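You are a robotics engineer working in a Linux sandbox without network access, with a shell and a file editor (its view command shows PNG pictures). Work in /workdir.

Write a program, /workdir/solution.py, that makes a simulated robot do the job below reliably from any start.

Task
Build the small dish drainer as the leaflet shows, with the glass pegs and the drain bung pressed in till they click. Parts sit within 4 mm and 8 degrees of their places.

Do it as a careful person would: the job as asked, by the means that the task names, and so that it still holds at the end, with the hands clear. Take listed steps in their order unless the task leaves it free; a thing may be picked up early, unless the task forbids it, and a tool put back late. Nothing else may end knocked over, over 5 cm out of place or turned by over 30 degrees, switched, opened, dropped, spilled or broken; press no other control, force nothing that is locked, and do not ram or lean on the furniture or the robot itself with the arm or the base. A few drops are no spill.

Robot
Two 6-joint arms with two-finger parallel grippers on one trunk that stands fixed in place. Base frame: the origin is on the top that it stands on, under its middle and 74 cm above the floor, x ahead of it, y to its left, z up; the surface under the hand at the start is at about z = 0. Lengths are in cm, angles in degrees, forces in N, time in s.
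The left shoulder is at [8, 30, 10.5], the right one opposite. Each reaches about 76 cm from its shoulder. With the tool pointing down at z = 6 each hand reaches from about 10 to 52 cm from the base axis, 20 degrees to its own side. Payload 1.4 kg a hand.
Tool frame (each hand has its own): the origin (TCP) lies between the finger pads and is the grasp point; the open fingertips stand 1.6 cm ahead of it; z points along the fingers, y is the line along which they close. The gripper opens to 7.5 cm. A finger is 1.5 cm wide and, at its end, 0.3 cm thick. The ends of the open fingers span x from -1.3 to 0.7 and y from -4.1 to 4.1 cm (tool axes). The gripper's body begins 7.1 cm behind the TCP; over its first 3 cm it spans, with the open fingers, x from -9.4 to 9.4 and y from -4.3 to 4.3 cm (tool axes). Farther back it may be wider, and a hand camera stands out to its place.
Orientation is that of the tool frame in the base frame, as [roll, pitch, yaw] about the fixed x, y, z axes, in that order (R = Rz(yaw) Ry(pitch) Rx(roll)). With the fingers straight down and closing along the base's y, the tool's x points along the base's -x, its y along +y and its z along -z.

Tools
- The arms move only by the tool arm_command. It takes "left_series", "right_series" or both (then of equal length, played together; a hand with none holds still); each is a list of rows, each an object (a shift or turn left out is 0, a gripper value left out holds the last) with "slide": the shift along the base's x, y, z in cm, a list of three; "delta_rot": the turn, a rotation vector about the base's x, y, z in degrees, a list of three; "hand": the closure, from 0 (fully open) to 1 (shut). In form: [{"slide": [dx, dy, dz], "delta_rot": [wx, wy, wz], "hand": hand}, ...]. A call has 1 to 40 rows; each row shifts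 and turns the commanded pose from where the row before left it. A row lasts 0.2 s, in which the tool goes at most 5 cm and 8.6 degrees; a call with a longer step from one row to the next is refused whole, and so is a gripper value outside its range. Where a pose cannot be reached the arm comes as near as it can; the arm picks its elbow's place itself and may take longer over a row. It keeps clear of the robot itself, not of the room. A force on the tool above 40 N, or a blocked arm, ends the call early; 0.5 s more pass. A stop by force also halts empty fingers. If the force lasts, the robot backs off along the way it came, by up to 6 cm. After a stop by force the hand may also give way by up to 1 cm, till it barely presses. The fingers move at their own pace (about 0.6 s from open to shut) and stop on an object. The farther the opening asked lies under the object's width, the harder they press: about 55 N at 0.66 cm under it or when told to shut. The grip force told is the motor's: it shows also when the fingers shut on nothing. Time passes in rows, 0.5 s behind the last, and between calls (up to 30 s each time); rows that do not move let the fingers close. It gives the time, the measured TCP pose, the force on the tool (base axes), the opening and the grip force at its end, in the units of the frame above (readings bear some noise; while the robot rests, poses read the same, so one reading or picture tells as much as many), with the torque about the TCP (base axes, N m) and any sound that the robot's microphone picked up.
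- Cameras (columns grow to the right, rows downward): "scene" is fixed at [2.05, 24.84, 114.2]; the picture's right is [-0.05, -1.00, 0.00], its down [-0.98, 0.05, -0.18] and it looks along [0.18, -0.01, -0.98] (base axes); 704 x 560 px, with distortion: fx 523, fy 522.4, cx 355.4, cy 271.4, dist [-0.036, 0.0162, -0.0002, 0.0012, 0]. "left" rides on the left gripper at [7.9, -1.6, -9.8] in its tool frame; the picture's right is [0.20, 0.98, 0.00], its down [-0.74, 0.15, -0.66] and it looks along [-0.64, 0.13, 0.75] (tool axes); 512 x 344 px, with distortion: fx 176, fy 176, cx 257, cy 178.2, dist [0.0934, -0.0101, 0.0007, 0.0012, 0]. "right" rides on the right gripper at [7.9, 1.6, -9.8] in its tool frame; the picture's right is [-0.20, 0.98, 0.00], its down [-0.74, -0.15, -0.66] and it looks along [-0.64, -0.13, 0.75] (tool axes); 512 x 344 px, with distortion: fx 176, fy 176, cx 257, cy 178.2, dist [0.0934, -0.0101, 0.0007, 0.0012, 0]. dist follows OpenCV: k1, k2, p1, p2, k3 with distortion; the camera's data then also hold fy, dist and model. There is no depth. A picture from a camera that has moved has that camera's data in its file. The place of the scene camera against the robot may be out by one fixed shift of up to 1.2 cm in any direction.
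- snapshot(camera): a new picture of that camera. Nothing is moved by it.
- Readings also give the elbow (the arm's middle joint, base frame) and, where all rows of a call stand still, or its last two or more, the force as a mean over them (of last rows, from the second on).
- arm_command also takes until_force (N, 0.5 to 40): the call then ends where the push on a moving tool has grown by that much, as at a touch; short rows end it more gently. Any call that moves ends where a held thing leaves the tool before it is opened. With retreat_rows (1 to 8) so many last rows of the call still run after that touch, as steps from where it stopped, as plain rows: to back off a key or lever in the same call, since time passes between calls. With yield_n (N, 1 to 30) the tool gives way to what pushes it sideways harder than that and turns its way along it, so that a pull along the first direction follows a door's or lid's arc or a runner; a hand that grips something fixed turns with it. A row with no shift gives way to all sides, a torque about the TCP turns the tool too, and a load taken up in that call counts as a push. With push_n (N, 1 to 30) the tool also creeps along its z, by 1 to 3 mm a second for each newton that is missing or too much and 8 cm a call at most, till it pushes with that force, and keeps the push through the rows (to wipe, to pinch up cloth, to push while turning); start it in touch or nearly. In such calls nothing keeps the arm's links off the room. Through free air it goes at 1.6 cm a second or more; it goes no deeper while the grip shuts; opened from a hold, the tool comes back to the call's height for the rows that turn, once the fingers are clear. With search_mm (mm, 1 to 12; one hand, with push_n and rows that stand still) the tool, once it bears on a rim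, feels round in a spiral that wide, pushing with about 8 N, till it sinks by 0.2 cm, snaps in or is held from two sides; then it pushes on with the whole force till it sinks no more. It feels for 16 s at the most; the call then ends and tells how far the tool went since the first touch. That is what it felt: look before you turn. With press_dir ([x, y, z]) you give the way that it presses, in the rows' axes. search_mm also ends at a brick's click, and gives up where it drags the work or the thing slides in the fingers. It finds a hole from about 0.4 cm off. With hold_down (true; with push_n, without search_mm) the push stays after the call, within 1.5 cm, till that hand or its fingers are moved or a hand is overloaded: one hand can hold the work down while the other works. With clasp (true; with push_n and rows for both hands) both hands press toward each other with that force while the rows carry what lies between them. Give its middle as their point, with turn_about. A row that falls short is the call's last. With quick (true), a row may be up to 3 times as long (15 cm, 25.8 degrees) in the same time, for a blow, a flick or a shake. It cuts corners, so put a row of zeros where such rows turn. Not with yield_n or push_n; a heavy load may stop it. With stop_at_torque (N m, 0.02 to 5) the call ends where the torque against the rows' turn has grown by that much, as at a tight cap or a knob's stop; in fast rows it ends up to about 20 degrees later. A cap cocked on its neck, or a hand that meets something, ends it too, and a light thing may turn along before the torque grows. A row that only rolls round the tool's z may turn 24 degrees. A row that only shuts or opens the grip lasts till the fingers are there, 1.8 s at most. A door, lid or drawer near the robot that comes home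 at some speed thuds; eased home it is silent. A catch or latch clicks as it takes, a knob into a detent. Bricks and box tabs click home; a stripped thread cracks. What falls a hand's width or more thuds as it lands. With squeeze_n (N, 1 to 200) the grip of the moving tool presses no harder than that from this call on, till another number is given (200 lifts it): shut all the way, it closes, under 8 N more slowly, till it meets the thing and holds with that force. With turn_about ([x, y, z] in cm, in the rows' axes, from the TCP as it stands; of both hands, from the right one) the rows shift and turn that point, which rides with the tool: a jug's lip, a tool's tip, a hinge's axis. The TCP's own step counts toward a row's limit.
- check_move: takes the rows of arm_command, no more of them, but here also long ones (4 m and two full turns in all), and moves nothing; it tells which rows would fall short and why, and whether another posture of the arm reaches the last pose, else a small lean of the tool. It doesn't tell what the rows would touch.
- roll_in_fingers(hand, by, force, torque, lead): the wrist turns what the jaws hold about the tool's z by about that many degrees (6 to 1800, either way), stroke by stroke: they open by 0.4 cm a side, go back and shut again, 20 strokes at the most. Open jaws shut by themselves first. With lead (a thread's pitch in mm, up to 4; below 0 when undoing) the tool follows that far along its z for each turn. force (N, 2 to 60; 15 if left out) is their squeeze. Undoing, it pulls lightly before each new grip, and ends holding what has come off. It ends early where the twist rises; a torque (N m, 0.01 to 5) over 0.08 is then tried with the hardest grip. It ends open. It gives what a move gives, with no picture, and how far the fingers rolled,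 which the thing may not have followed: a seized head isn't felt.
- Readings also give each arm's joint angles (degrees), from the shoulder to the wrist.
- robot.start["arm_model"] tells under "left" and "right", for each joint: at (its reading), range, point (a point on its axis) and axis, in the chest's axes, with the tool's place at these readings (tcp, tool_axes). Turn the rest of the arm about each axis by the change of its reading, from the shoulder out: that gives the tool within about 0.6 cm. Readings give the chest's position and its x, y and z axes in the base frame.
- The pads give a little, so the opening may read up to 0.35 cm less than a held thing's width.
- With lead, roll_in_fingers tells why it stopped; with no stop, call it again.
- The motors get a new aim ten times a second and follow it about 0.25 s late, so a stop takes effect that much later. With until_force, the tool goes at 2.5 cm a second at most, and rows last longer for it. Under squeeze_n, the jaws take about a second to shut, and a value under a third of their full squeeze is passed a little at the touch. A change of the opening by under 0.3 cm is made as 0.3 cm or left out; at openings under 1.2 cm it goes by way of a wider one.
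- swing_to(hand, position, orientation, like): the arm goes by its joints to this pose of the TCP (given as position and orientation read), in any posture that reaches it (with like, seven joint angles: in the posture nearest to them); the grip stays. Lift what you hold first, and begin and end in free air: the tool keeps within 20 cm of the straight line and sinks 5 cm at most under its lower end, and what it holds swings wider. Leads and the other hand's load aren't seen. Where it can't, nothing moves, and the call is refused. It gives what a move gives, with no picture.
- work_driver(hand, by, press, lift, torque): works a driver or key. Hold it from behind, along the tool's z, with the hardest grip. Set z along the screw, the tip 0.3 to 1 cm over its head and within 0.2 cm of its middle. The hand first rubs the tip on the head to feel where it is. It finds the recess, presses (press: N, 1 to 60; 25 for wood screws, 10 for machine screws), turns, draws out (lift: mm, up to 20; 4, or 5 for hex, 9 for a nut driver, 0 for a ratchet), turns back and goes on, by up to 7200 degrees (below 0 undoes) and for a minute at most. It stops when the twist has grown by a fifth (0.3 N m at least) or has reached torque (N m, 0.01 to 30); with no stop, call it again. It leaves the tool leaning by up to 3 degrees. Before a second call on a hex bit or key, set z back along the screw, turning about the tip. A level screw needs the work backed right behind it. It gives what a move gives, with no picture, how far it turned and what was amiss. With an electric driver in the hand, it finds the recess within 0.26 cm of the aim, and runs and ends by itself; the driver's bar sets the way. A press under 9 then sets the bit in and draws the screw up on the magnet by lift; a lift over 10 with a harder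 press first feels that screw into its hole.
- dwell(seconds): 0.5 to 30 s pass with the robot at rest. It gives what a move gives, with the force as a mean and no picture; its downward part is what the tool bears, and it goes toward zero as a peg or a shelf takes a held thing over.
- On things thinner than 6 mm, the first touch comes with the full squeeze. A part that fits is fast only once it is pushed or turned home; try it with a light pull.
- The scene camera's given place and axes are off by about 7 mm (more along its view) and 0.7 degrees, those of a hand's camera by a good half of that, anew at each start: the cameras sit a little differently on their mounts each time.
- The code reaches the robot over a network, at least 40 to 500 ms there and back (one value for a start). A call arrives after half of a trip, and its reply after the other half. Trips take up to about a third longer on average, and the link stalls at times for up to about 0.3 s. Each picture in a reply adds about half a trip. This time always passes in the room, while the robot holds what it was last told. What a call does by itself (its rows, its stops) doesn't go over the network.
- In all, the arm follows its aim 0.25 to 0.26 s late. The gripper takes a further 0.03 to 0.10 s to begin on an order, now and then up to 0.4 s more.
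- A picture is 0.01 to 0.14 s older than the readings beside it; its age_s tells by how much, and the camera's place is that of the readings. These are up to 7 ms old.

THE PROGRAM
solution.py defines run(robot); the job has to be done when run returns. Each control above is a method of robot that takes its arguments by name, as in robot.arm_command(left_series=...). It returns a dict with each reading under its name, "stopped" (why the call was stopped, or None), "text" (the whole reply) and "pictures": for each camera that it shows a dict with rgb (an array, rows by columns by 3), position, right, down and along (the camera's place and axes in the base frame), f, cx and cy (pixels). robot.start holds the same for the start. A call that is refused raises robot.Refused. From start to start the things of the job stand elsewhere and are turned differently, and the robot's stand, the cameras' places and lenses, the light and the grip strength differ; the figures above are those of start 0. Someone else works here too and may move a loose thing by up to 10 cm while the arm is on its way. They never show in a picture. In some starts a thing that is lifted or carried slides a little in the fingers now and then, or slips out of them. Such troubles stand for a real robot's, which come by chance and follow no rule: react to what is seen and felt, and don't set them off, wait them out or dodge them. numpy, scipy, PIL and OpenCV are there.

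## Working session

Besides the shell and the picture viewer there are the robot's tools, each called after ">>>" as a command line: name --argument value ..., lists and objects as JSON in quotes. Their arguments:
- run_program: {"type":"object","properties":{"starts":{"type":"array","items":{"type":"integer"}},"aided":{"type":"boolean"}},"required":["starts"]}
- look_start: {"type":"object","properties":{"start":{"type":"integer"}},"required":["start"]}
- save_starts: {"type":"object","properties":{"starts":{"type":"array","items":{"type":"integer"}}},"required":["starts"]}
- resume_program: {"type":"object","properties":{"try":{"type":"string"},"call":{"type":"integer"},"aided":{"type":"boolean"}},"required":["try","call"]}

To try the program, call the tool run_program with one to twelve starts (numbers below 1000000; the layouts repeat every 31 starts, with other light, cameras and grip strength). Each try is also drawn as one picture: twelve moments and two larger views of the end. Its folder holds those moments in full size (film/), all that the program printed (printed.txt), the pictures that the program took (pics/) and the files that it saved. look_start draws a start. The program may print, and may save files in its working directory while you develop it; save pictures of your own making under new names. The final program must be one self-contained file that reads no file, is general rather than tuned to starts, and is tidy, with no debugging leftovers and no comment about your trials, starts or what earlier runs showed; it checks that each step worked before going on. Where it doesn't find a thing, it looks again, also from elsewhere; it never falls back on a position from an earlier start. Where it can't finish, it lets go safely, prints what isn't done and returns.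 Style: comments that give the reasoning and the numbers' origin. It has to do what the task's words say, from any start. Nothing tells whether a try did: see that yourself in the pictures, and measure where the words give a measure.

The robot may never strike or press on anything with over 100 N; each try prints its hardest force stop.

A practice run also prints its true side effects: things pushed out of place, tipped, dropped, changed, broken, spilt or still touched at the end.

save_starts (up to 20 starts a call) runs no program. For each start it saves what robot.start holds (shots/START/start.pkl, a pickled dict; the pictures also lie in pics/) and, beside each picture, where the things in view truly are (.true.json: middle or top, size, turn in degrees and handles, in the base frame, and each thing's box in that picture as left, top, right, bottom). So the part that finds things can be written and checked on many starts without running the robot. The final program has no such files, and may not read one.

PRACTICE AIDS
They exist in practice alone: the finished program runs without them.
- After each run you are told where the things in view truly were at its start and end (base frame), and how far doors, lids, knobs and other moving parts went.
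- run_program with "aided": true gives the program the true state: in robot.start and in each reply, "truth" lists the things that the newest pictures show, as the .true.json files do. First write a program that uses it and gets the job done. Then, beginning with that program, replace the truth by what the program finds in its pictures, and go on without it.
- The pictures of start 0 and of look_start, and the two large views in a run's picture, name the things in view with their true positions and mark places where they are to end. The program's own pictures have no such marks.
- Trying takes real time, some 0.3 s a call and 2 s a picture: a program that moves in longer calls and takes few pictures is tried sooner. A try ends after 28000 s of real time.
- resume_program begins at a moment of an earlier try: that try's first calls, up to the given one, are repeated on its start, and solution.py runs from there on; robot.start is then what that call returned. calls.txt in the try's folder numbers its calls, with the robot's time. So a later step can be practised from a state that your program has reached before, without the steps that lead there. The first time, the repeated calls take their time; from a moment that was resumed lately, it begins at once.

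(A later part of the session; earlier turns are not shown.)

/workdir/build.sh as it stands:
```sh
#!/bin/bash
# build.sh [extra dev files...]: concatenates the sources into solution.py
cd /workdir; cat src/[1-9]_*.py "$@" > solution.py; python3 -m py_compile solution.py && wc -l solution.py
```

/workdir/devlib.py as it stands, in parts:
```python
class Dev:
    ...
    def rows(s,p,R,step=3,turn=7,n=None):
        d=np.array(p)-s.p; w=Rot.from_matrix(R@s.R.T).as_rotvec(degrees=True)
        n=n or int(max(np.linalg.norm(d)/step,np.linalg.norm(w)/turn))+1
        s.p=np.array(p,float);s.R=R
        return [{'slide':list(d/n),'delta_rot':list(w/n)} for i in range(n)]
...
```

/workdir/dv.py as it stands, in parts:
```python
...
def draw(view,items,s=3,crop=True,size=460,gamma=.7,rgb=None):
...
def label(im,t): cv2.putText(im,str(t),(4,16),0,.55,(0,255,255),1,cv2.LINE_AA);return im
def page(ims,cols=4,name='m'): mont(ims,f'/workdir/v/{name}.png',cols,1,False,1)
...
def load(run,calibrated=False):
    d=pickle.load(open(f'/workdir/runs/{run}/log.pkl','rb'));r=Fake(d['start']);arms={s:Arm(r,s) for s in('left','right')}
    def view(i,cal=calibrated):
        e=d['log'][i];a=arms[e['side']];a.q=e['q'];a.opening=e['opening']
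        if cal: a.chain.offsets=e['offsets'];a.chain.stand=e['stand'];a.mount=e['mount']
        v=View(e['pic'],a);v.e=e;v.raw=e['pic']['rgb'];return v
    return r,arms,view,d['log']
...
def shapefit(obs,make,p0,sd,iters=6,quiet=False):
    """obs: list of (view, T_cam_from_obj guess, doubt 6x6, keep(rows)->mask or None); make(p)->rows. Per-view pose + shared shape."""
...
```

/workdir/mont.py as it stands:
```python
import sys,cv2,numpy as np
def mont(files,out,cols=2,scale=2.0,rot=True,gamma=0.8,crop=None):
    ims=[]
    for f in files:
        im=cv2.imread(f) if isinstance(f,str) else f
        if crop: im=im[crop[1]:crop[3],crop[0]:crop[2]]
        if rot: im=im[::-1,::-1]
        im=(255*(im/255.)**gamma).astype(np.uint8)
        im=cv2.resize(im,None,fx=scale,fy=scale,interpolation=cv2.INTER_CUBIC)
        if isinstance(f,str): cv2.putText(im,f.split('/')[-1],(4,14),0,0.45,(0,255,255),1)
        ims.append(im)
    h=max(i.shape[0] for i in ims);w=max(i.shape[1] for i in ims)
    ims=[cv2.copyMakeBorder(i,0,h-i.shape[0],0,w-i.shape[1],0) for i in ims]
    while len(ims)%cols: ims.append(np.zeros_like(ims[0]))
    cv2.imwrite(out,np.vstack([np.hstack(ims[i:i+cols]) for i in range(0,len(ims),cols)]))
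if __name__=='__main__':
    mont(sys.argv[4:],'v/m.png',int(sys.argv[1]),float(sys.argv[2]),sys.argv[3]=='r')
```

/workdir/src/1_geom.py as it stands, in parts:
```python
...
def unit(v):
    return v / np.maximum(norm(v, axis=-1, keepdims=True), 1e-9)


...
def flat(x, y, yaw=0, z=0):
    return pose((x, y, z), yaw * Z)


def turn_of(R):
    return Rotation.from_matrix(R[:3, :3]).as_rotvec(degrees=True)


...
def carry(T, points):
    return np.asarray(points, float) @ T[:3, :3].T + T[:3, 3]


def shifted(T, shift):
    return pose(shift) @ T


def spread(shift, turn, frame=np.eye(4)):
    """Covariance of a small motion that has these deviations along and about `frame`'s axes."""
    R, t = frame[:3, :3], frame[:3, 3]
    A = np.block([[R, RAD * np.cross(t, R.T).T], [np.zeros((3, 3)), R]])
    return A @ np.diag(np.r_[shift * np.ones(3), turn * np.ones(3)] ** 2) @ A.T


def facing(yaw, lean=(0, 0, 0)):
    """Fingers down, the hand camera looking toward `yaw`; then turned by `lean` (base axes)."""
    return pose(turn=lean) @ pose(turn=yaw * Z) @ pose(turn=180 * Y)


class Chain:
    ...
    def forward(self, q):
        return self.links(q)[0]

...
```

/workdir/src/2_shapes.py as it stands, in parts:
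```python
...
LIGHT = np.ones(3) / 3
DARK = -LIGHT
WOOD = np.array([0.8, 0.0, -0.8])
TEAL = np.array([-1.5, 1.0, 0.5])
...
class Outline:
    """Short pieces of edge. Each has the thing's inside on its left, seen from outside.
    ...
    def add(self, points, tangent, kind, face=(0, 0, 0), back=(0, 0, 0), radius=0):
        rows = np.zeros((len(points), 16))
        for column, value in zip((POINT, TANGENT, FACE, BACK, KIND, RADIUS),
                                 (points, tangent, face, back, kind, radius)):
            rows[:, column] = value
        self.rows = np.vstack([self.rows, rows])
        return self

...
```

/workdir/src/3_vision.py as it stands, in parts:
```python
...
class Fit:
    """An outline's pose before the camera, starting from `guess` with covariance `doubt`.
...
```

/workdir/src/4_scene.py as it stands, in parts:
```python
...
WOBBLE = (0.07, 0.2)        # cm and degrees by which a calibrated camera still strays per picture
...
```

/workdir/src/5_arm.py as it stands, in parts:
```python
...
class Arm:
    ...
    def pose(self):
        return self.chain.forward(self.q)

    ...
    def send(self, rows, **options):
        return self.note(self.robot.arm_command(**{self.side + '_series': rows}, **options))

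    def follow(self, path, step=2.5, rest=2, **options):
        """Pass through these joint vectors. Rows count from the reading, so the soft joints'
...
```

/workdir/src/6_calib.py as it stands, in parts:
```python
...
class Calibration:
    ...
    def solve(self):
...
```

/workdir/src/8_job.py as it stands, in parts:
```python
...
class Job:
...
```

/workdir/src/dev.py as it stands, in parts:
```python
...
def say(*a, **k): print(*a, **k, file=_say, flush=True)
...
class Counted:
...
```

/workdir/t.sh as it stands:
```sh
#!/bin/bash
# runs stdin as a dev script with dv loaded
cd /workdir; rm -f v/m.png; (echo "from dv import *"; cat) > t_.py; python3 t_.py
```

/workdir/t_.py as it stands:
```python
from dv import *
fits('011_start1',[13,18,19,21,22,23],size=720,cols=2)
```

View /workdir/v/m.png

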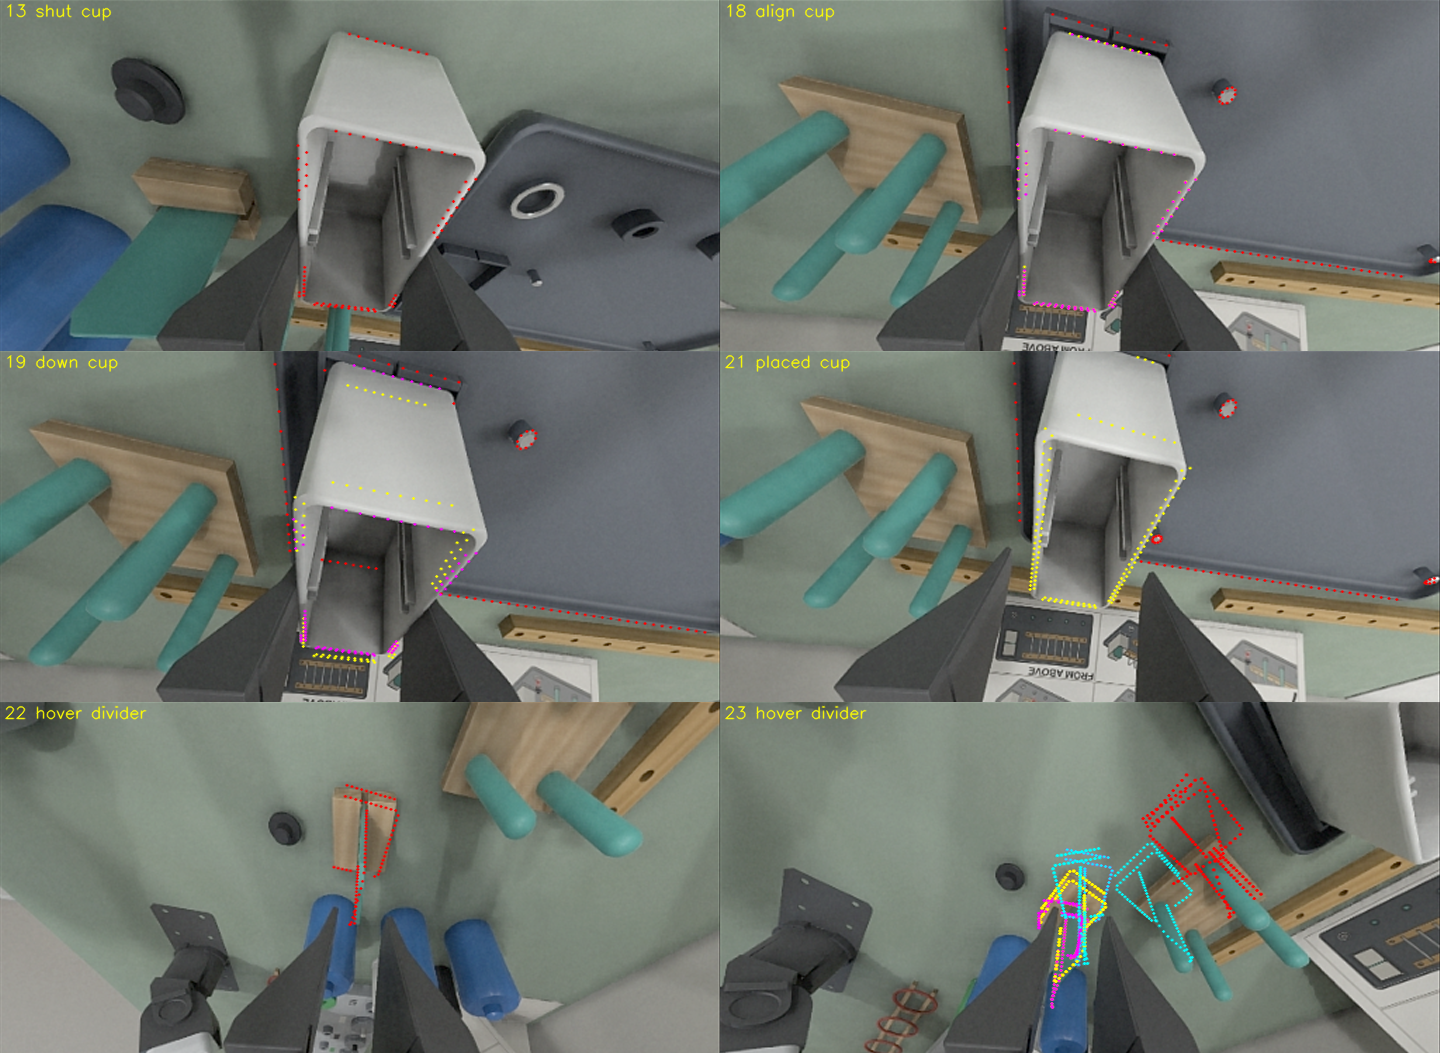

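```bash
cd /workdir && cat > ex4.py <<'E'
def rows_via(arm,qs,step=2.5):
    poses=[arm.told.forward(q) for q in [arm.q,*qs]];rows=[]
    for a,b in zip(poses,poses[1:]):
        rows.append({'slide':list(b[:3,3]-a[:3,3]),'delta_rot':list(turn_of(b[:3,:3]@a[:3,:3].T))})
    return rows
def run(robot):
    robot=Counted(robot);j=Job(robot);arm=j.left;rng=np.random.default_rng(0);P=np.array([0,0,8.])
    for place,yaw,lean in (((31,16,14),0,10),((35,35,6),90,0),((20,40,13),40,10)):
        G=shifted(facing(yaw)@pose(turn=-lean*Y),place)
        for mode in (0,1,2,0,1,2):
            g=shifted(G,rng.normal(0,.3,3));q=arm.chain.solve(g,arm.q)[0]
            arm.follow([arm.chain.solve(shifted(G,2*Z),arm.q)[0]],rest=3)
            err=lambda g:np.r_[carry(arm.pose,P)-carry(g,P),turn_of(arm.pose[:3,:3]@g[:3,:3].T)[2]]*10
            o=[]
            for k in range(4):
                up=lambda h:arm.chain.solve(shifted(g,h*Z),q)[0]
                if mode==0: arm.follow([q],step=.7)
                else:
                    d=up(.8)-q;s=np.where(d<0,-1,1);d=s*np.maximum(abs(d),[1,1,1,1.5,1.5,1.5])
                    qs=[q+d,q+d,q+d/2,q] if mode==1 else [q+d,q+d,q+.75*d,q+d/2,q+d/4,q]
                    arm.send(rows_via(arm,qs)+[{}]*2)
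                o.append(err(g)[[0,1,2]].round(1))
            for k in range(3):
                arm.send([{'slide':[0,0,-.15]}]*2+[{}]*2);o.append(err(g)[[0,1,2]].round(1))
            say(place,mode,*o)
E
./build.sh src/dev.py ex4.py
```

```text
1185 solution.py
```

>>> run_program --starts '[1,4]'

```text
start 1: the program ran to its end; ended at 278 s after 144 calls; force stops 0; side effects: none; picture: runs/012_start1/film.png
truly, at the start (base frame, cm): drainer base middle [26.7, 31.4, 1.2], turned -91.0 degrees; drainer rail middle [42.9, 47.7, 0.9], turned -88.0 degrees; drainer rail middle [44.8, 12.3, 0.9], turned -92.0 degrees; plate hoop middle [12.7, 63.9, 5.1], turned -5.0 degrees; plate hoop middle [16.1, 63.6, 5.1], turned -5.0 degrees; plate hoop middle [19.5, 63.3, 5.1], turned -5.0 degrees; plate hoop middle [22.8, 63.0, 5.1], turned -5.0 degrees; plate hoop middle [26.2, 62.8, 5.1], turned -5.0 degrees; plate hoop middle [29.6, 62.5, 5.1], turned -5.0 degrees; plate hoop middle [33.0, 62.2, 5.1], turned -5.0 degrees; cutlery cup middle [19.4, 4.5, 4.3], turned -87.0 degrees; cup divider middle [25.8, -5.5, 5.7], turned -83.0 degrees; glass peg middle [32.9, 6.3, 5.6], turned -90.0 degrees; glass peg middle [38.5, 6.3, 5.6], turned -90.0 degrees; glass peg middle [32.9, 0.7, 5.6], turned -90.0 degrees; glass peg middle [38.5, 0.7, 5.6], turned -90.0 degrees
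truly, at the end (base frame, cm): drainer base middle [26.7, 31.4, 1.2], turned -91.0 degrees; drainer rail middle [42.9, 47.7, 0.9], turned -88.0 degrees; drainer rail middle [44.8, 12.3, 0.9], turned -92.0 degrees; plate hoop middle [12.7, 63.9, 5.1], turned -5.0 degrees; plate hoop middle [16.1, 63.6, 5.1], turned -5.0 degrees; plate hoop middle [19.5, 63.3, 5.1], turned -5.0 degrees; plate hoop middle [22.8, 63.0, 5.1], turned -5.0 degrees; plate hoop middle [26.2, 62.8, 5.1], turned -5.0 degrees; plate hoop middle [29.6, 62.5, 5.1], turned -5.0 degrees; plate hoop middle [33.0, 62.2, 5.1], turned -5.0 degrees; cutlery cup middle [19.4, 4.5, 4.3], turned -87.0 degrees; cup divider middle [25.8, -5.5, 5.7], turned -83.0 degrees; glass peg middle [32.9, 6.3, 5.6], turned -90.0 degrees; glass peg middle [38.5, 6.3, 5.6], turned -90.0 degrees; glass peg middle [32.9, 0.7, 5.6], turned -90.0 degrees; glass peg middle [38.5, 0.7, 5.6], turned -90.0 degrees

start 4: the program ran to its end; ended at 289 s after 144 calls; force stops 0; side effects: none; picture: runs/012_start4/film.png
truly, at the start (base frame, cm): drainer base middle [32.3, 31.6, 1.2], turned -87.0 degrees; drainer rail middle [48.5, 49.7, 0.9], turned -88.0 degrees; drainer rail middle [49.8, 19.8, 0.9], turned -93.0 degrees; plate hoop middle [14.5, 64.1, 5.1], turned -8.0 degrees; plate hoop middle [17.9, 63.6, 5.1], turned -8.0 degrees; plate hoop middle [21.3, 63.1, 5.1], turned -8.0 degrees; plate hoop middle [24.6, 62.6, 5.1], turned -8.0 degrees; plate hoop middle [28.0, 62.1, 5.1], turned -8.0 degrees; plate hoop middle [31.4, 61.6, 5.1], turned -8.0 degrees; plate hoop middle [34.7, 61.2, 5.1], turned -8.0 degrees; cutlery cup middle [25.9, 4.7, 4.3], turned -92.0 degrees; cup divider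 middle [28.8, -6.6, 5.7], turned -87.0 degrees; glass peg middle [37.8, 5.1, 5.6], turned -105.0 degrees; glass peg middle [43.3, 3.7, 5.6], turned -105.0 degrees; glass peg middle [36.4, -0.3, 5.6], turned -105.0 degrees; glass peg middle [41.8, -1.7, 5.6], turned -105.0 degrees
truly, at the end (base frame, cm): drainer base middle [32.3, 31.6, 1.2], turned -87.0 degrees; drainer rail middle [48.5, 49.7, 0.9], turned -88.0 degrees; drainer rail middle [49.8, 19.8, 0.9], turned -93.0 degrees; plate hoop middle [14.5, 64.1, 5.1], turned -8.0 degrees; plate hoop middle [17.9, 63.6, 5.1], turned -8.0 degrees; plate hoop middle [21.3, 63.1, 5.1], turned -8.0 degrees; plate hoop middle [24.6, 62.6, 5.1], turned -8.0 degrees; plate hoop middle [28.0, 62.1, 5.1], turned -8.0 degrees; plate hoop middle [31.4, 61.6, 5.1], turned -8.0 degrees; plate hoop middle [34.7, 61.2, 5.1], turned -8.0 degrees; cutlery cup middle [25.9, 4.7, 4.3], turned -92.0 degrees; cup divider middle [28.8, -6.6, 5.7], turned -87.0 degrees; glass peg middle [37.8, 5.1, 5.6], turned -105.0 degrees; glass peg middle [43.3, 3.7, 5.6], turned -105.0 degrees; glass peg middle [36.4, -0.3, 5.6], turned -105.0 degrees; glass peg middle [41.8, -1.7, 5.6], turned -105.0 degrees
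```

```bash
cd /workdir && cat runs/012_start*/say.txt | sed 's/\[ */[/g; s/  */ /g'
```

```text
(31, 16, 14) 0 [0.2 0.6 1.3] [0.4 0.8 -0.2] [0.7 1.5 -0.1] [0.2 0.2 -0.2] [-0.4 -0.2 -2.4] [-0.5 -0.3 -5.2] [-0.1 0.1 -8.5]
(31, 16, 14) 1 [-3.8 -1.4 -0.9] [0.2 -0.2 0.1] [-0.7 -0.8 -0.1] [1. 0.5 0.7] [1.2 0.3 -1.2] [1.1 1.2 -5.4] [1.1 0.8 -8.4]
(31, 16, 14) 2 [-3.3 0.9 2.9] [0.3 -0.1 -0.1] [-0.4 -0.9 0. ] [-0.9 0.3 0.1] [0.2 0. -2.6] [0.5 0. -5.6] [-0. 0. -9.2]
(31, 16, 14) 0 [-4. 1.6 0.9] [0.3 0.8 1. ] [1.2 -1. 0.2] [1.3 -0.6 0.2] [-0.3 0.3 -2.5] [1. 0.5 -4.8] [0.2 0.8 -8.3]
(31, 16, 14) 1 [-2.2 2.3 0.2] [-0.5 0.2 0.5] [0. -0.2 0.1] [1.1 -0.5 -0.7] [0.7 0. -3.3] [0.9 -0.7 -5.6] [1.4 -0.1 -9.1]
(31, 16, 14) 2 [-2.2 1.2 -3. ] [0.7 -0.2 0.5] [-0.3 0.7 -0.4] [-0. -0.4 -0.8] [0.9 -0.4 -3.4] [0.7 0.2 -5.4] [0.1 0.3 -8.8]
(35, 35, 6) 0 [1.7 -0.3 1.7] [1. -0.8 -0.4] [0. -0.3 -0.8] [0. -0.3 -0.8] [0.7 -0.3 -2.4] [0.2 -0.1 -5.6] [0.5 0.1 -8.4]
(35, 35, 6) 1 [-1.8 1.6 2.7] [-0.6 -0.2 -0.2] [-0.2 -0.1 -1.6] [1. 0.5 2. ] [0.3 0.2 -1.9] [1. 0.9 -4.4] [0.5 1.1 -7.8]
(35, 35, 6) 2 [-1.6 -4.3 2. ] [1.8 0.8 0.7] [-1.5 -0. -0.3] [1. 0.1 -1.3] [0.5 -0.1 -3.8] [1.6 -0.2 -5.6] [1.7 -0.1 -8. ]
(35, 35, 6) 0 [-2.1 0.5 2.8] [-0.1 0. 0.7] [-0.4 0.5 -1.1] [-0. 0.5 -1. ] [0.5 0.2 -3.2] [-0.8 -0.3 -7. ] [0.4 0.2 -8.2]
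(35, 35, 6) 1 [-1.6 1.3 2.3] [-0.3 -0.3 0.8] [0.9 0.3 -0.6] [-0.3 0.5 0.2] [-0.3 0.9 -2.8] [-1.2 0.2 -6.2] [0.1 0.5 -8.6]
(35, 35, 6) 2 [-0.8 -1.5 2. ] [-0.2 0.4 0.1] [0. -0.6 -0.1] [-0.6 0.5 0.2] [-0.1 0.7 -3. ] [0.3 0.3 -4.8] [0.2 0.6 -8.4]
(20, 40, 13) 0 [-1.5 -2.8 2.8] [0.2 -0.3 -0.1] [-0.5 -0.7 -0.7] [0.1 -0.2 -0.3] [0.6 -0. -1.7] [1.4 0.8 -4.4] [0.6 1.1 -8.3]
(20, 40, 13) 1 [-3.3 -2.1 0.7] [-0.4 -0. -0.3] [0.1 0.4 -0.7] [0.4 -0.9 0. ] [0.9 -0.2 -2.5] [0.7 -0.8 -5.8] [0.7 0. -8.1]
(20, 40, 13) 2 [-1.5 -4.2 1.3] [0.6 0.6 0.5] [0.1 -0.5 -0.6] [-0.4 0.6 -0.3] [-0.6 0.6 -3.1] [-0.4 1.4 -6.2] [-0.5 1.1 -8.9]
(20, 40, 13) 0 [-3.4 -0.9 1.5] [0.3 0.4 -0.4] [0.4 0.5 -0.5] [0.3 0.9 -0.1] [-0.4 -0.4 -2.1] [-0.4 -0.3 -5.1] [-0.7 -0.5 -7.9]
(20, 40, 13) 1 [-2.5 -1.9 0.4] [-0.5 -0.6 -0.6] [-0.2 0.6 0. ] [0.2 -0.2 0.4] [0.8 -0.2 -2.3] [0.1 -0.2 -5.7] [0.6 -0.2 -8.4]
(20, 40, 13) 2 [-0.9 -4.3 1.4] [-0.1 0.2 -0.3] [-1.1 0. 0.4] [0.7 1.1 -0.2] [0.8 1.2 -2.9] [-0.1 0.7 -6.2] [1.3 1.8 -9.3]
(31, 16, 14) 0 [-0.9 1.1 -0.3] [-0.3 1. -0.3] [0.7 0.8 0.3] [0.5 0.5 -0.1] [1. 0.4 -4.1] [1. 0.6 -6.5] [1.3 1. -10.2]
(31, 16, 14) 1 [-2.8 -0.1 1. ] [0.5 -0.4 -0.4] [0.6 0.1 0.4] [0.5 -0. 0.4] [-0.7 0.3 -2.8] [-0.3 0.7 -5. ] [0.1 -0.1 -7.8]
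(31, 16, 14) 2 [-4.5 -0.1 -0.2] [0.3 -0.6 0.4] [0.5 -0.4 0.4] [0.2 0.6 -0.1] [-0.1 -0.1 -2.9] [0.1 -0.6 -5.5] [-0. 0. -8.6]
(31, 16, 14) 0 [-2.8 1. 0.9] [-0.5 0.5 0.3] [0.4 1.5 -1. ] [3. -0.4 1.1] [-0.5 0.5 -1.6] [-0.2 1.1 -5. ] [0.4 0.5 -7.3]
(31, 16, 14) 1 [-1. 1.5 -0.9] [-0.3 -0.3 0.2] [-1.1 -0.5 0.8] [0.2 0.4 -1.1] [0.7 0. -3.1] [0.6 0.1 -6.4] [2. 0.5 -7.9]
(31, 16, 14) 2 [-3.5 0.5 -0.1] [1.1 0.9 -1. ] [-0.9 -0.7 -0.1] [0.4 0.1 0.8] [0.6 -0.5 -2.5] [0.5 -0.5 -5.7] [-0.4 0.1 -9.8]
(35, 35, 6) 0 [-0.2 -1.5 0.3] [0.3 -0.9 0.7] [0.7 -1.4 -0.1] [2.6 -0.2 -0. ] [1.3 0. -1.7] [0.5 -0. -4.6] [0.7 -0.1 -7. ]
(35, 35, 6) 1 [-3.4 1.5 3.1] [0.5 1.6 -0.8] [1.9 -0.6 -1. ] [-2.2 -0.1 0.3] [-2.2 -0.4 -3.1] [-2.2 -0.5 -6. ] [-1.8 -0.9 -8.5]
(35, 35, 6) 2 [-2.6 1. 4. ] [0.4 0.3 -0.7] [-0.9 1.2 -0.8] [0.4 -0.5 -1. ] [1.2 -0.4 -3. ] [0.6 0.1 -5.9] [0.9 -0. -7.9]
(35, 35, 6) 0 [-2.5 -1.2 1.1] [0.3 -1.2 -0.4] [1.2 0.3 0.2] [1.3 0.2 0.4] [0.5 -0.2 -1.2] [0.3 0.5 -4.1] [0.7 0.6 -7.1]
(35, 35, 6) 1 [-1.1 0.5 3.8] [-1.3 -0.6 -2.2] [0.5 -0.3 1.5] [-0.6 1. -0. ] [-0.2 0.2 -3.9] [-0.1 0.3 -7. ] [-0. 0.3 -10.3]
(35, 35, 6) 2 [-2.4 1.7 3.8] [-0.2 0.5 -0.4] [-0. -2.4 0.7] [0.2 -0.8 -0.1] [-0.2 0.2 -3.6] [0.3 0.7 -6.6] [0.7 1.3 -9.3]
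(20, 40, 13) 0 [-3.8 -3.6 2.3] [0.4 -0.3 0.9] [0.4 -0.5 -0.3] [0.1 -0.3 -1.3] [0.5 0.2 -2.9] [0.8 0.3 -6. ] [-1.2 0.6 -10.1]
(20, 40, 13) 1 [-3.4 -1.1 1.4] [-0.2 0.4 -0.1] [0.3 0.7 0.9] [-0.9 -1.9 -0.7] [-0.7 -1. -3.4] [-0.7 -0.4 -6.8] [-0.1 -0.2 -9.5]
(20, 40, 13) 2 [-2.4 -2.3 1.3] [-0.6 -1.1 0. ] [1.1 0.5 0.6] [0.7 0.9 -0.5] [-0.3 0.6 -3. ] [-0.1 1.4 -6.5] [1.3 0.7 -9.3]
(20, 40, 13) 0 [-3.4 -1.6 1.3] [-0.7 1.2 -0.3] [0.3 0.6 -0. ] [-0.9 -0.5 -1.1] [-1.3 -1.1 -3. ] [-1. -1.1 -5.9] [-0.4 -1. -7.5]
(20, 40, 13) 1 [-2.1 -2.1 1.2] [-0.1 -0.4 -0.8] [-0.5 0.6 -0.7] [0.3 -0.7 0.7] [0.1 -1.2 -2.7] [0.1 -0.5 -5.2] [0.5 -0.9 -8.1]
(20, 40, 13) 2 [-2.2 -2. 0.7] [0.8 0.7 1.2] [-0.1 -0. -0.1] [0.1 -0.8 -0.1] [0.7 0.5 -2.2] [0.5 -0.2 -6. ] [1.2 0.2 -8.6]
```

```bash
cd /workdir && ./t.sh <<'E'
r,arms,view,L=load('011_start1',True)
o=[]
for i,c in ((11,(260,110,130)),(12,(268,125,220)),(18,(275,110,230)),(13,(135,170,190)),(12,(150,160,150)),(22,(258,110,120))):
    v=view(i);o.append(label(draw(v,[],crop=c,size=480,rgb=v.raw,gamma=.9),i))
page(o,3)
E
```

```text
(no output)
```

View /workdir/v/m.png

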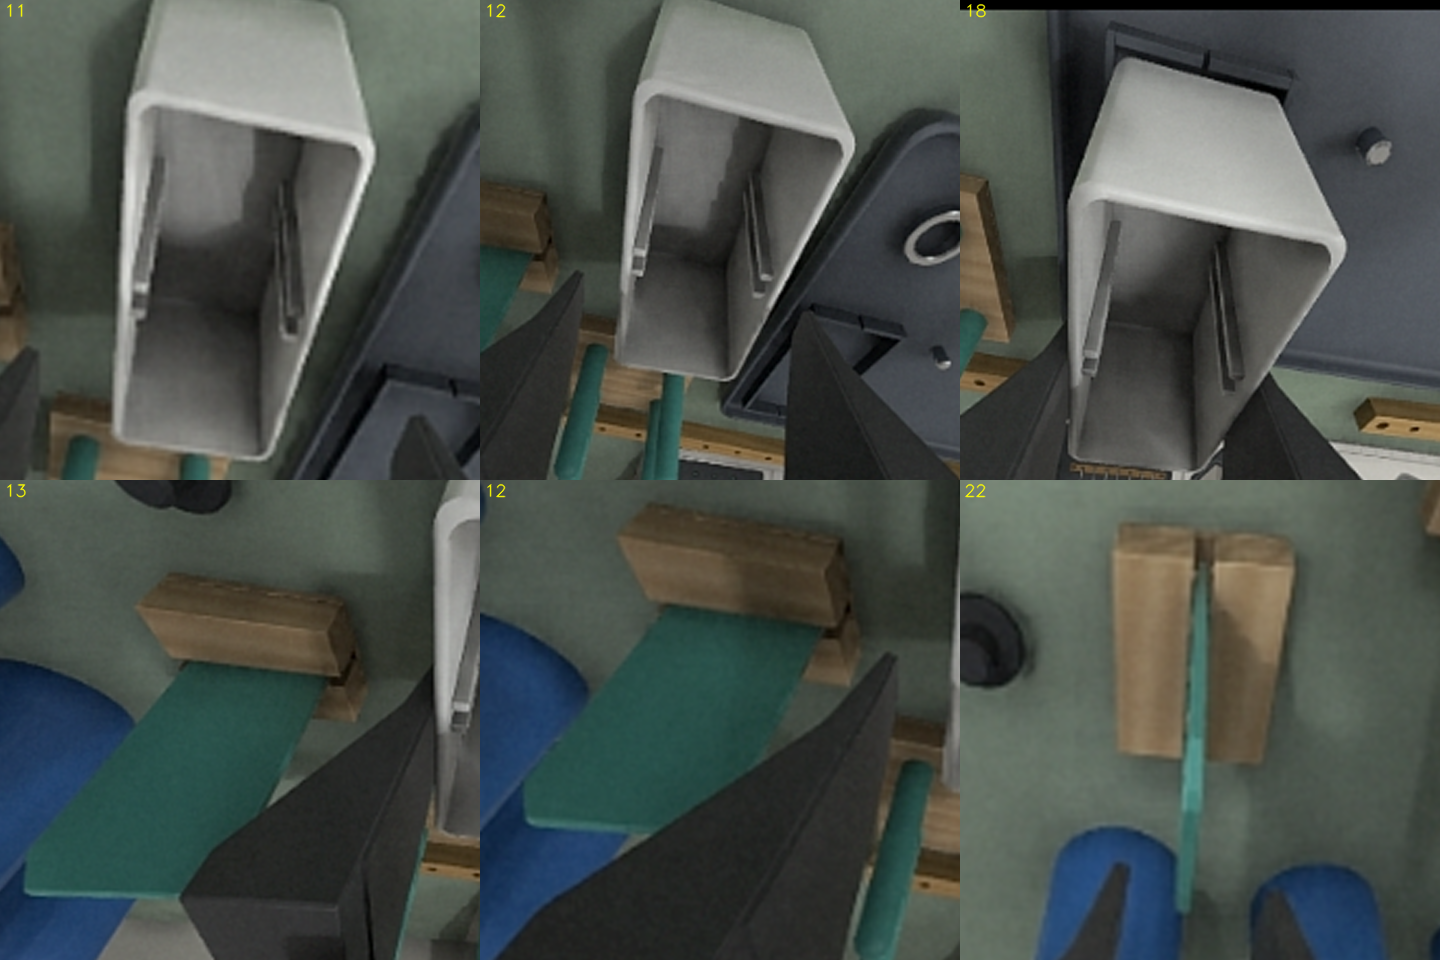

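```bash
cd /workdir && cat >> dv.py <<'E'
def rect(e,c,half,kind,wall,corner,n,radius=0):
    for s in(-1,1):
        a,b=half
        e.add(c+np.c_[np.linspace(corner-a,a-corner,n[0]),np.full(n[0],s*b),np.zeros(n[0])],-s*X,kind,face=wall*s*Y,radius=radius)
        e.add(c+np.c_[np.full(n[1],s*a),np.linspace(corner-b,b-corner,n[1]),np.zeros(n[1])],s*Y,kind,face=wall*s*X,radius=radius)
def seg(e,a,b,n,kind,**m):
    a,b=np.array(a,float),np.array(b,float);e.add(a+(np.arange(n)[:,None]+.5)/n*(b-a),unit(b-a),kind,**m)
def named(P,f): return lambda p:f(type('G',(),dict(zip(P,p))))
def run_fit(obs,P,SD,f,iters=8):
    mk=named(P,f);p,Ts=shapefit(obs,mk,list(P.values()),[SD.get(k,.3) for k in P],iters)
    print(' '.join('%s %.2f'%(k,x) for k,x in zip(P,p)));return mk(p),Ts
E
./t.sh <<'E'
r,arms,view,L=load('011_start1',True)
P=dict(a=2.8,b=5.5,h=8.5,ai=2.55,bi=5.25,hi=8.5,ab=2.8,bb=5.5,zb=0,rc=.5,av=2.8,bv=5.5)
def f(g):
    e=Outline();rect(e,g.h*Z,(g.a,g.b),LIGHT,-1,.8,(10,22));rect(e,g.hi*Z,(g.ai,g.bi),DARK,0,.7,(10,22));rect(e,g.zb*Z,(g.ab,g.bb),LIGHT,1,.8,(10,22))
    for sx in(-1,1):
        for sy in(-1,1):
            c=np.array([sx*(g.av-g.rc),sy*(g.bv-g.rc),0])
            for fa,ba in((sx*X,sy*Y),(sy*Y,sx*X)):
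                up=np.cross(fa,ba)[2]>0;A,B=c+.6*Z,c+8*Z
                seg(e,*((A,B) if up else (B,A)),14,LIGHT,face=fa,back=ba,radius=g.rc)
    return e.rows
obs=[]
for i in (11,12,13,14,15,16,17,18):
    v=view(i);F=[x for x in v.e['fits'] if abs(x['rows'][:,2].max()-8.5)<.1][-1];obs.append((v,F['pose'],spread(.15,.7),None))
for i in (8,9,10):
    v=view(i);F=[x for x in v.e['fits'] if abs(x['rows'][:,2].max()-8.5)<.1 and x['share']>.7]
    if F: obs.append((v,F[-1]['pose'],spread(.15,.4),None))
rows,Ts=run_fit(obs,P,dict(h=.02,zb=.1,rc=.2),f)
page([draw(o[0],[(rows,T)],rgb=o[0].raw,size=360) for o,T in zip(obs,Ts)][1::],5)
E
```

```text
p [2.82  5.604 8.487 2.536 5.223 8.547 2.716 5.461 0.125 0.633 2.854 5.472] 
sd [0.011 0.032 0.019 0.01  0.02  0.026 0.043 0.029 0.083 0.102 0.023 0.044]
share [0.96 0.95 0.88 0.93 0.84 0.81 0.81 0.82 1.   0.88]
a 2.82 b 5.60 h 8.49 ai 2.54 bi 5.22 hi 8.55 ab 2.72 bb 5.46 zb 0.12 rc 0.63 av 2.85 bv 5.47
```

View /workdir/v/m.png

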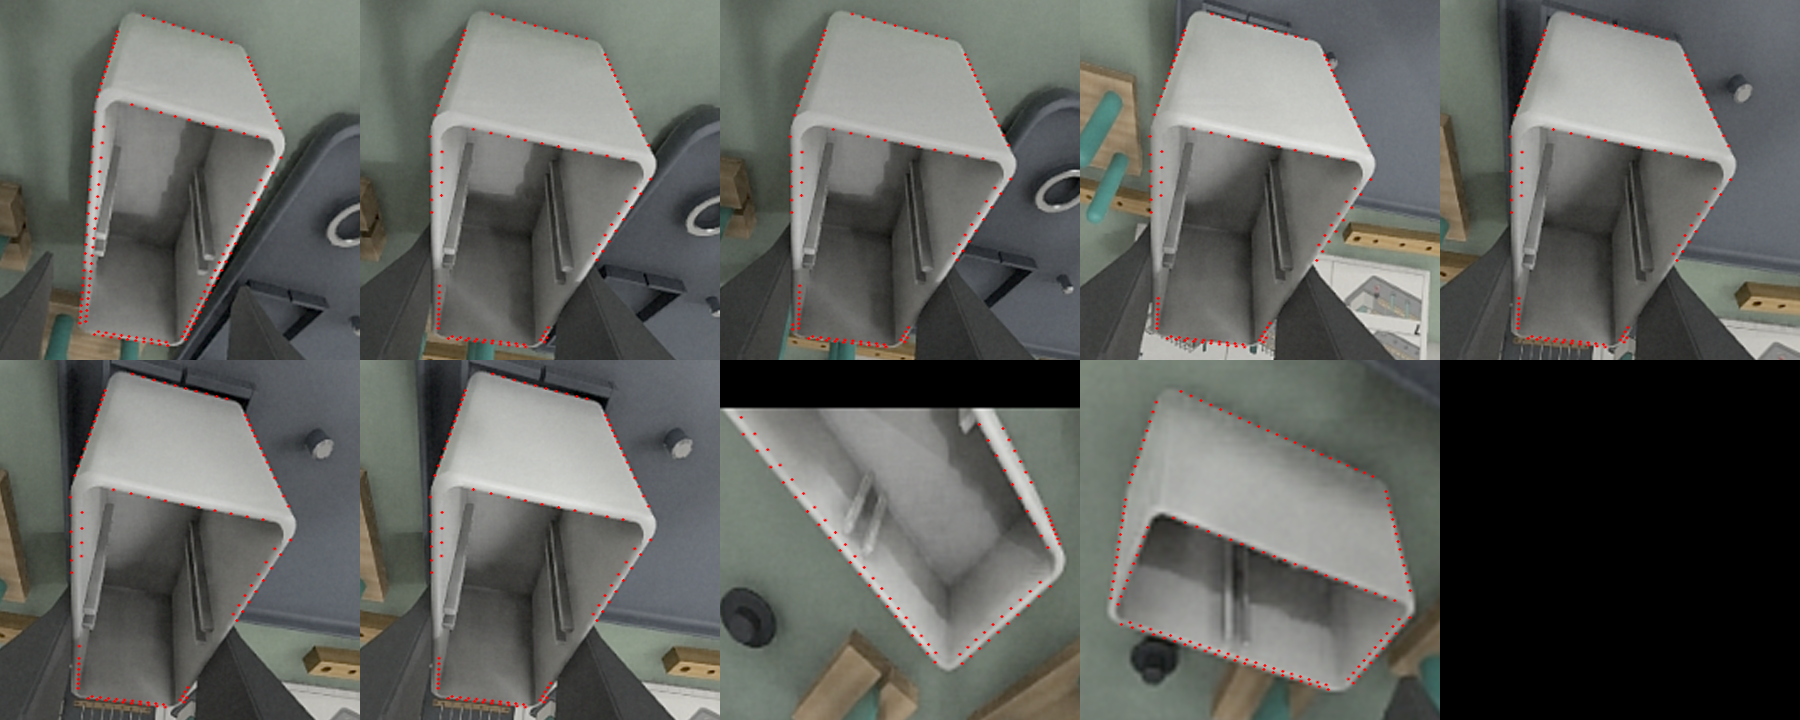

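```bash
cd /workdir && ./t.sh <<'E'
r,arms,view,L=load('011_start1',True)
P=dict(a=3.05,b=2.35,h=2.2,s=.3,w=2.45,t=.2,top=10.9,cx=.6,cz=1.2)
def f(g):
    e=Outline();rect(e,0*Z,(g.a,g.b),WOOD,1,.2,(14,10))
    for side in(-1,1):
        c=np.array([0,side*(g.b+g.s)/2,g.h]);half=(g.a,(g.b-g.s)/2)
        rect(e,c,half,LIGHT,1,.15,(14,4));k=len(e.rows);rect(e,c,half,WOOD,-1,.15,(14,4))
    r=e.rows;r=r[~((abs(r[:,1])<g.s+.01)&(r[:,2]>1))];e.rows=r
    a,b=g.w,g.t
    rim=np.array([(a,0,g.h+.2),(a,0,g.top-g.cz),(a-g.cx,0,g.top)]);rim=np.vstack([rim,rim[::-1]*(-1,1,1)])
    for side in(-1,1):
        for (s,t),n in zip(zip(rim,rim[1:]),(16,3,9,3,16)):
            rf=np.cross(Y,unit(s-t));ends=(s+side*b*Y,t+side*b*Y)
            seg(e,*ends[::-side],n,TEAL,face=side*Y,back=rf);seg(e,*ends[::side],n,TEAL,face=rf,back=side*Y)
    return e.rows
W=flat(25.25,-5.2,-83);obs=[]
for i in (9,10,11,12,13,14,22,23,24,25,26,27,28):
    v=view(i);G=inv(v.camera)@W;rows=named(P,f)(list(P.values()))
    C=spread((.2,.2,.02),(.05,.05,1.5))+spread(*WOBBLE,inv(G));F=Fit(v,rows,G,C);print(i,'%.2f'%F.share,F.count,F.step,end=';')
    if F.count>45: obs.append((v,F.pose,C,None))
rows,Ts=run_fit(obs,P,dict(s=.001,top=.05,w=.05,t=.02,cz=.6),f)
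page([draw(o[0],[(rows,T)],rgb=o[0].raw,size=300) for o,T in zip(obs,Ts)][:12],6)
E
```

```text
9 0.49 115 [ 0.21 -0.13  0.06  0.08 -0.08 -2.76];10 0.42 115 [-0.08 -0.08  0.   -0.07 -0.03 -2.84];11 0.66 104 [ 0.1   0.09  0.06  0.12 -0.03 -0.97];12 0.64 106 [ 0.06  0.06  0.12  0.13 -0.13 -2.49];13 0.54 105 [ 0.12 -0.    0.09  0.13 -0.12 -2.45];14 0.58 113 [ 0.18 -0.07  0.14  0.08 -0.25 -2.81];22 0.62 92 [ 0.18 -0.38 -0.05 -0.02  0.01 -1.25];23 0.45 108 [ 0.    0.04  0.05 -0.12 -0.13 -4.31];24 0.98 41 [ 0.04 -0.02 -0.01  0.03  0.01  1.16];25 0.56 114 [ 0.13 -0.14 -0.01  0.11  0.02 -0.2 ];26 0.75 53 [ 0.05  0.22  0.03 -0.03 -0.12 -0.57];27 0.77 57 [ 0.1  -0.14 -0.01  0.01 -0.    0.35];28 0.44 115 [-0.01  0.01  0.07 -0.04 -0.18 -4.47];p [ 3.031  2.512  2.042  0.3    2.526  0.01  10.992  0.767  1.186] 
sd [0.01  0.009 0.019 0.001 0.014 0.014 0.028 0.044 0.07 ]
share [0.88 0.55 0.83 0.81 0.76 0.77 0.88 0.78 0.83 0.92 0.91 0.86]
a 3.03 b 2.51 h 2.04 s 0.30 w 2.53 t 0.01 top 10.99 cx 0.77 cz 1.19
```

View /workdir/v/m.png

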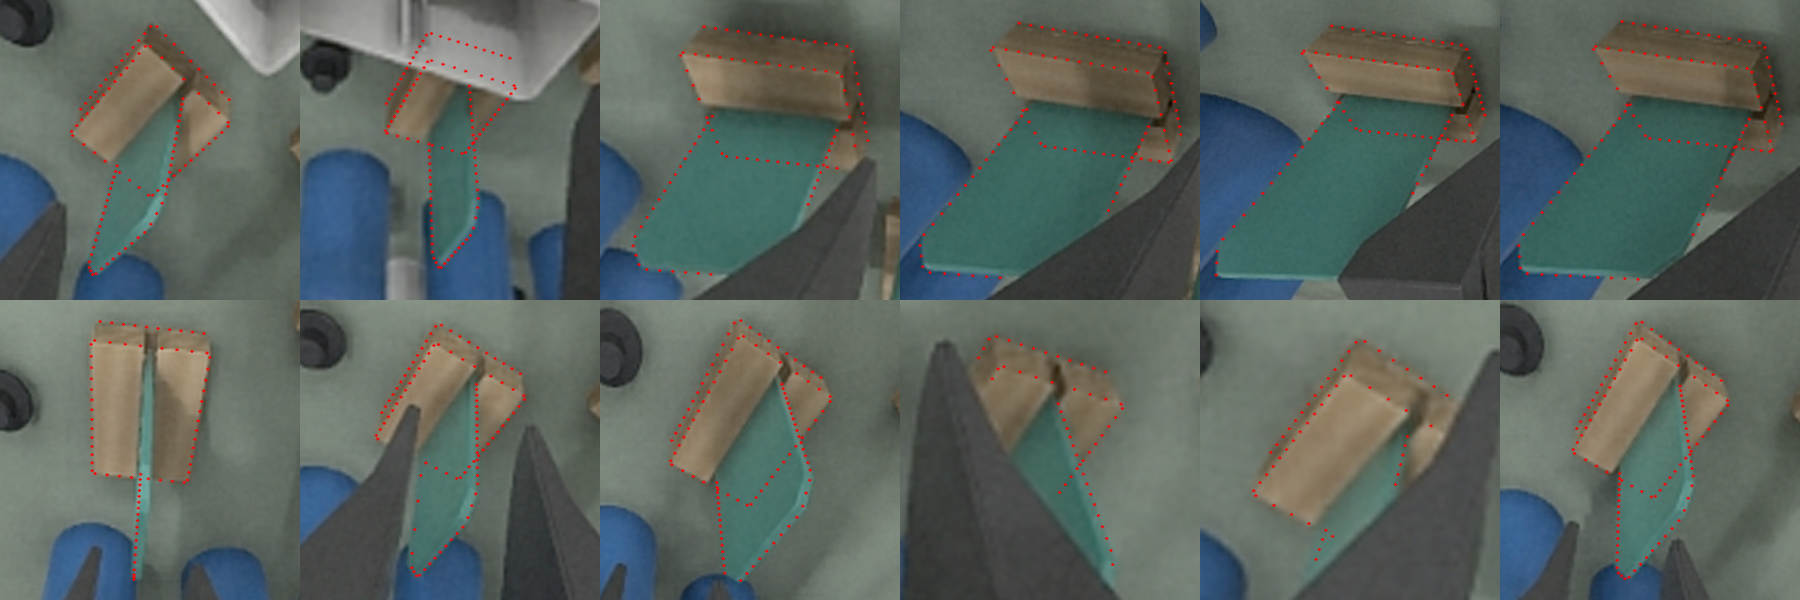

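```bash
cd /workdir && ./t.sh <<'E'
r,arms,view,L=load('011_start1',True)
P=dict(a=3.03,b=2.5,h=2.0,s=.3,w=2.45,t=.2,top=10.9,cx=.7,cz=1.2)
def f(g):
    e=Outline();rect(e,0*Z,(g.a,g.b),WOOD,1,.2,(14,10))
    for side in(-1,1):
        c=np.array([0,side*(g.b+g.s)/2,g.h]);half=(g.a,(g.b-g.s)/2)
        rect(e,c,half,LIGHT,1,.15,(14,4));k=len(e.rows);rect(e,c,half,WOOD,-1,.15,(14,4))
    r=e.rows;r=r[~((abs(r[:,1])<g.s+.01)&(r[:,2]>1))];e.rows=r
    a,b=g.w,g.t
    rim=np.array([(a,0,g.h+.2),(a,0,g.top-g.cz),(a-g.cx,0,g.top)]);rim=np.vstack([rim,rim[::-1]*(-1,1,1)])
    for side in(-1,1):
        for (s,t),n in zip(zip(rim,rim[1:]),(16,3,9,3,16)):
            rf=np.cross(Y,unit(t-s));ends=(s+side*b*Y,t+side*b*Y)
            seg(e,*ends[::-side],n,TEAL,face=side*Y,back=rf);seg(e,*ends[::side],n,TEAL,face=rf,back=side*Y)
    return e.rows
W=flat(25.25,-5.3,-84);obs=[]
for i in (9,11,12,13,14,22,23,25,28):
    v=view(i);G=inv(v.camera)@W;rows=named(P,f)(list(P.values()))
    C=spread((.2,.2,.02),(.05,.05,1.5))+spread(*WOBBLE,inv(G));F=Fit(v,rows,G,C);print(i,'%.2f'%F.share,F.count,F.step,end=';')
    if F.count>45: obs.append((v,F.pose,C,None))
rows,Ts=run_fit(obs,P,dict(s=.001,top=.05,w=.05,t=.05,cz=.6),f)
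page([draw(o[0],[(rows,T)],rgb=o[0].raw,size=400) for o,T in list(zip(obs,Ts))[3:7]],4)
E
```

```text
9 0.90 115 [ 0.15  0.03  0.03  0.07 -0.08  1.78];11 0.81 100 [ 0.02  0.35  0.    0.04 -0.03  2.36];12 0.77 104 [ 0.09  0.34 -0.02  0.03  0.03  2.91];13 0.71 98 [0.14 0.28 0.03 0.02 0.   2.28];14 0.74 110 [0.2  0.22 0.02 0.06 0.02 2.33];22 1.00 82 [ 0.07 -0.11  0.08 -0.06 -0.09  0.91];23 0.85 93 [ 0.02  0.02  0.03  0.07 -0.03  1.69];25 0.88 115 [ 0.01  0.08 -0.01 -0.05 -0.13  1.75];28 0.89 114 [ 0.02  0.08  0.02  0.06 -0.07  1.64];p [ 3.029  2.526  2.055  0.3    2.393  0.195 10.849  0.597  0.993] 
sd [0.01  0.009 0.019 0.001 0.015 0.015 0.028 0.037 0.065]
share [0.9  0.84 0.81 0.77 0.77 1.   0.84 0.89 0.89]
a 3.03 b 2.53 h 2.05 s 0.30 w 2.39 t 0.20 top 10.85 cx 0.60 cz 0.99
```

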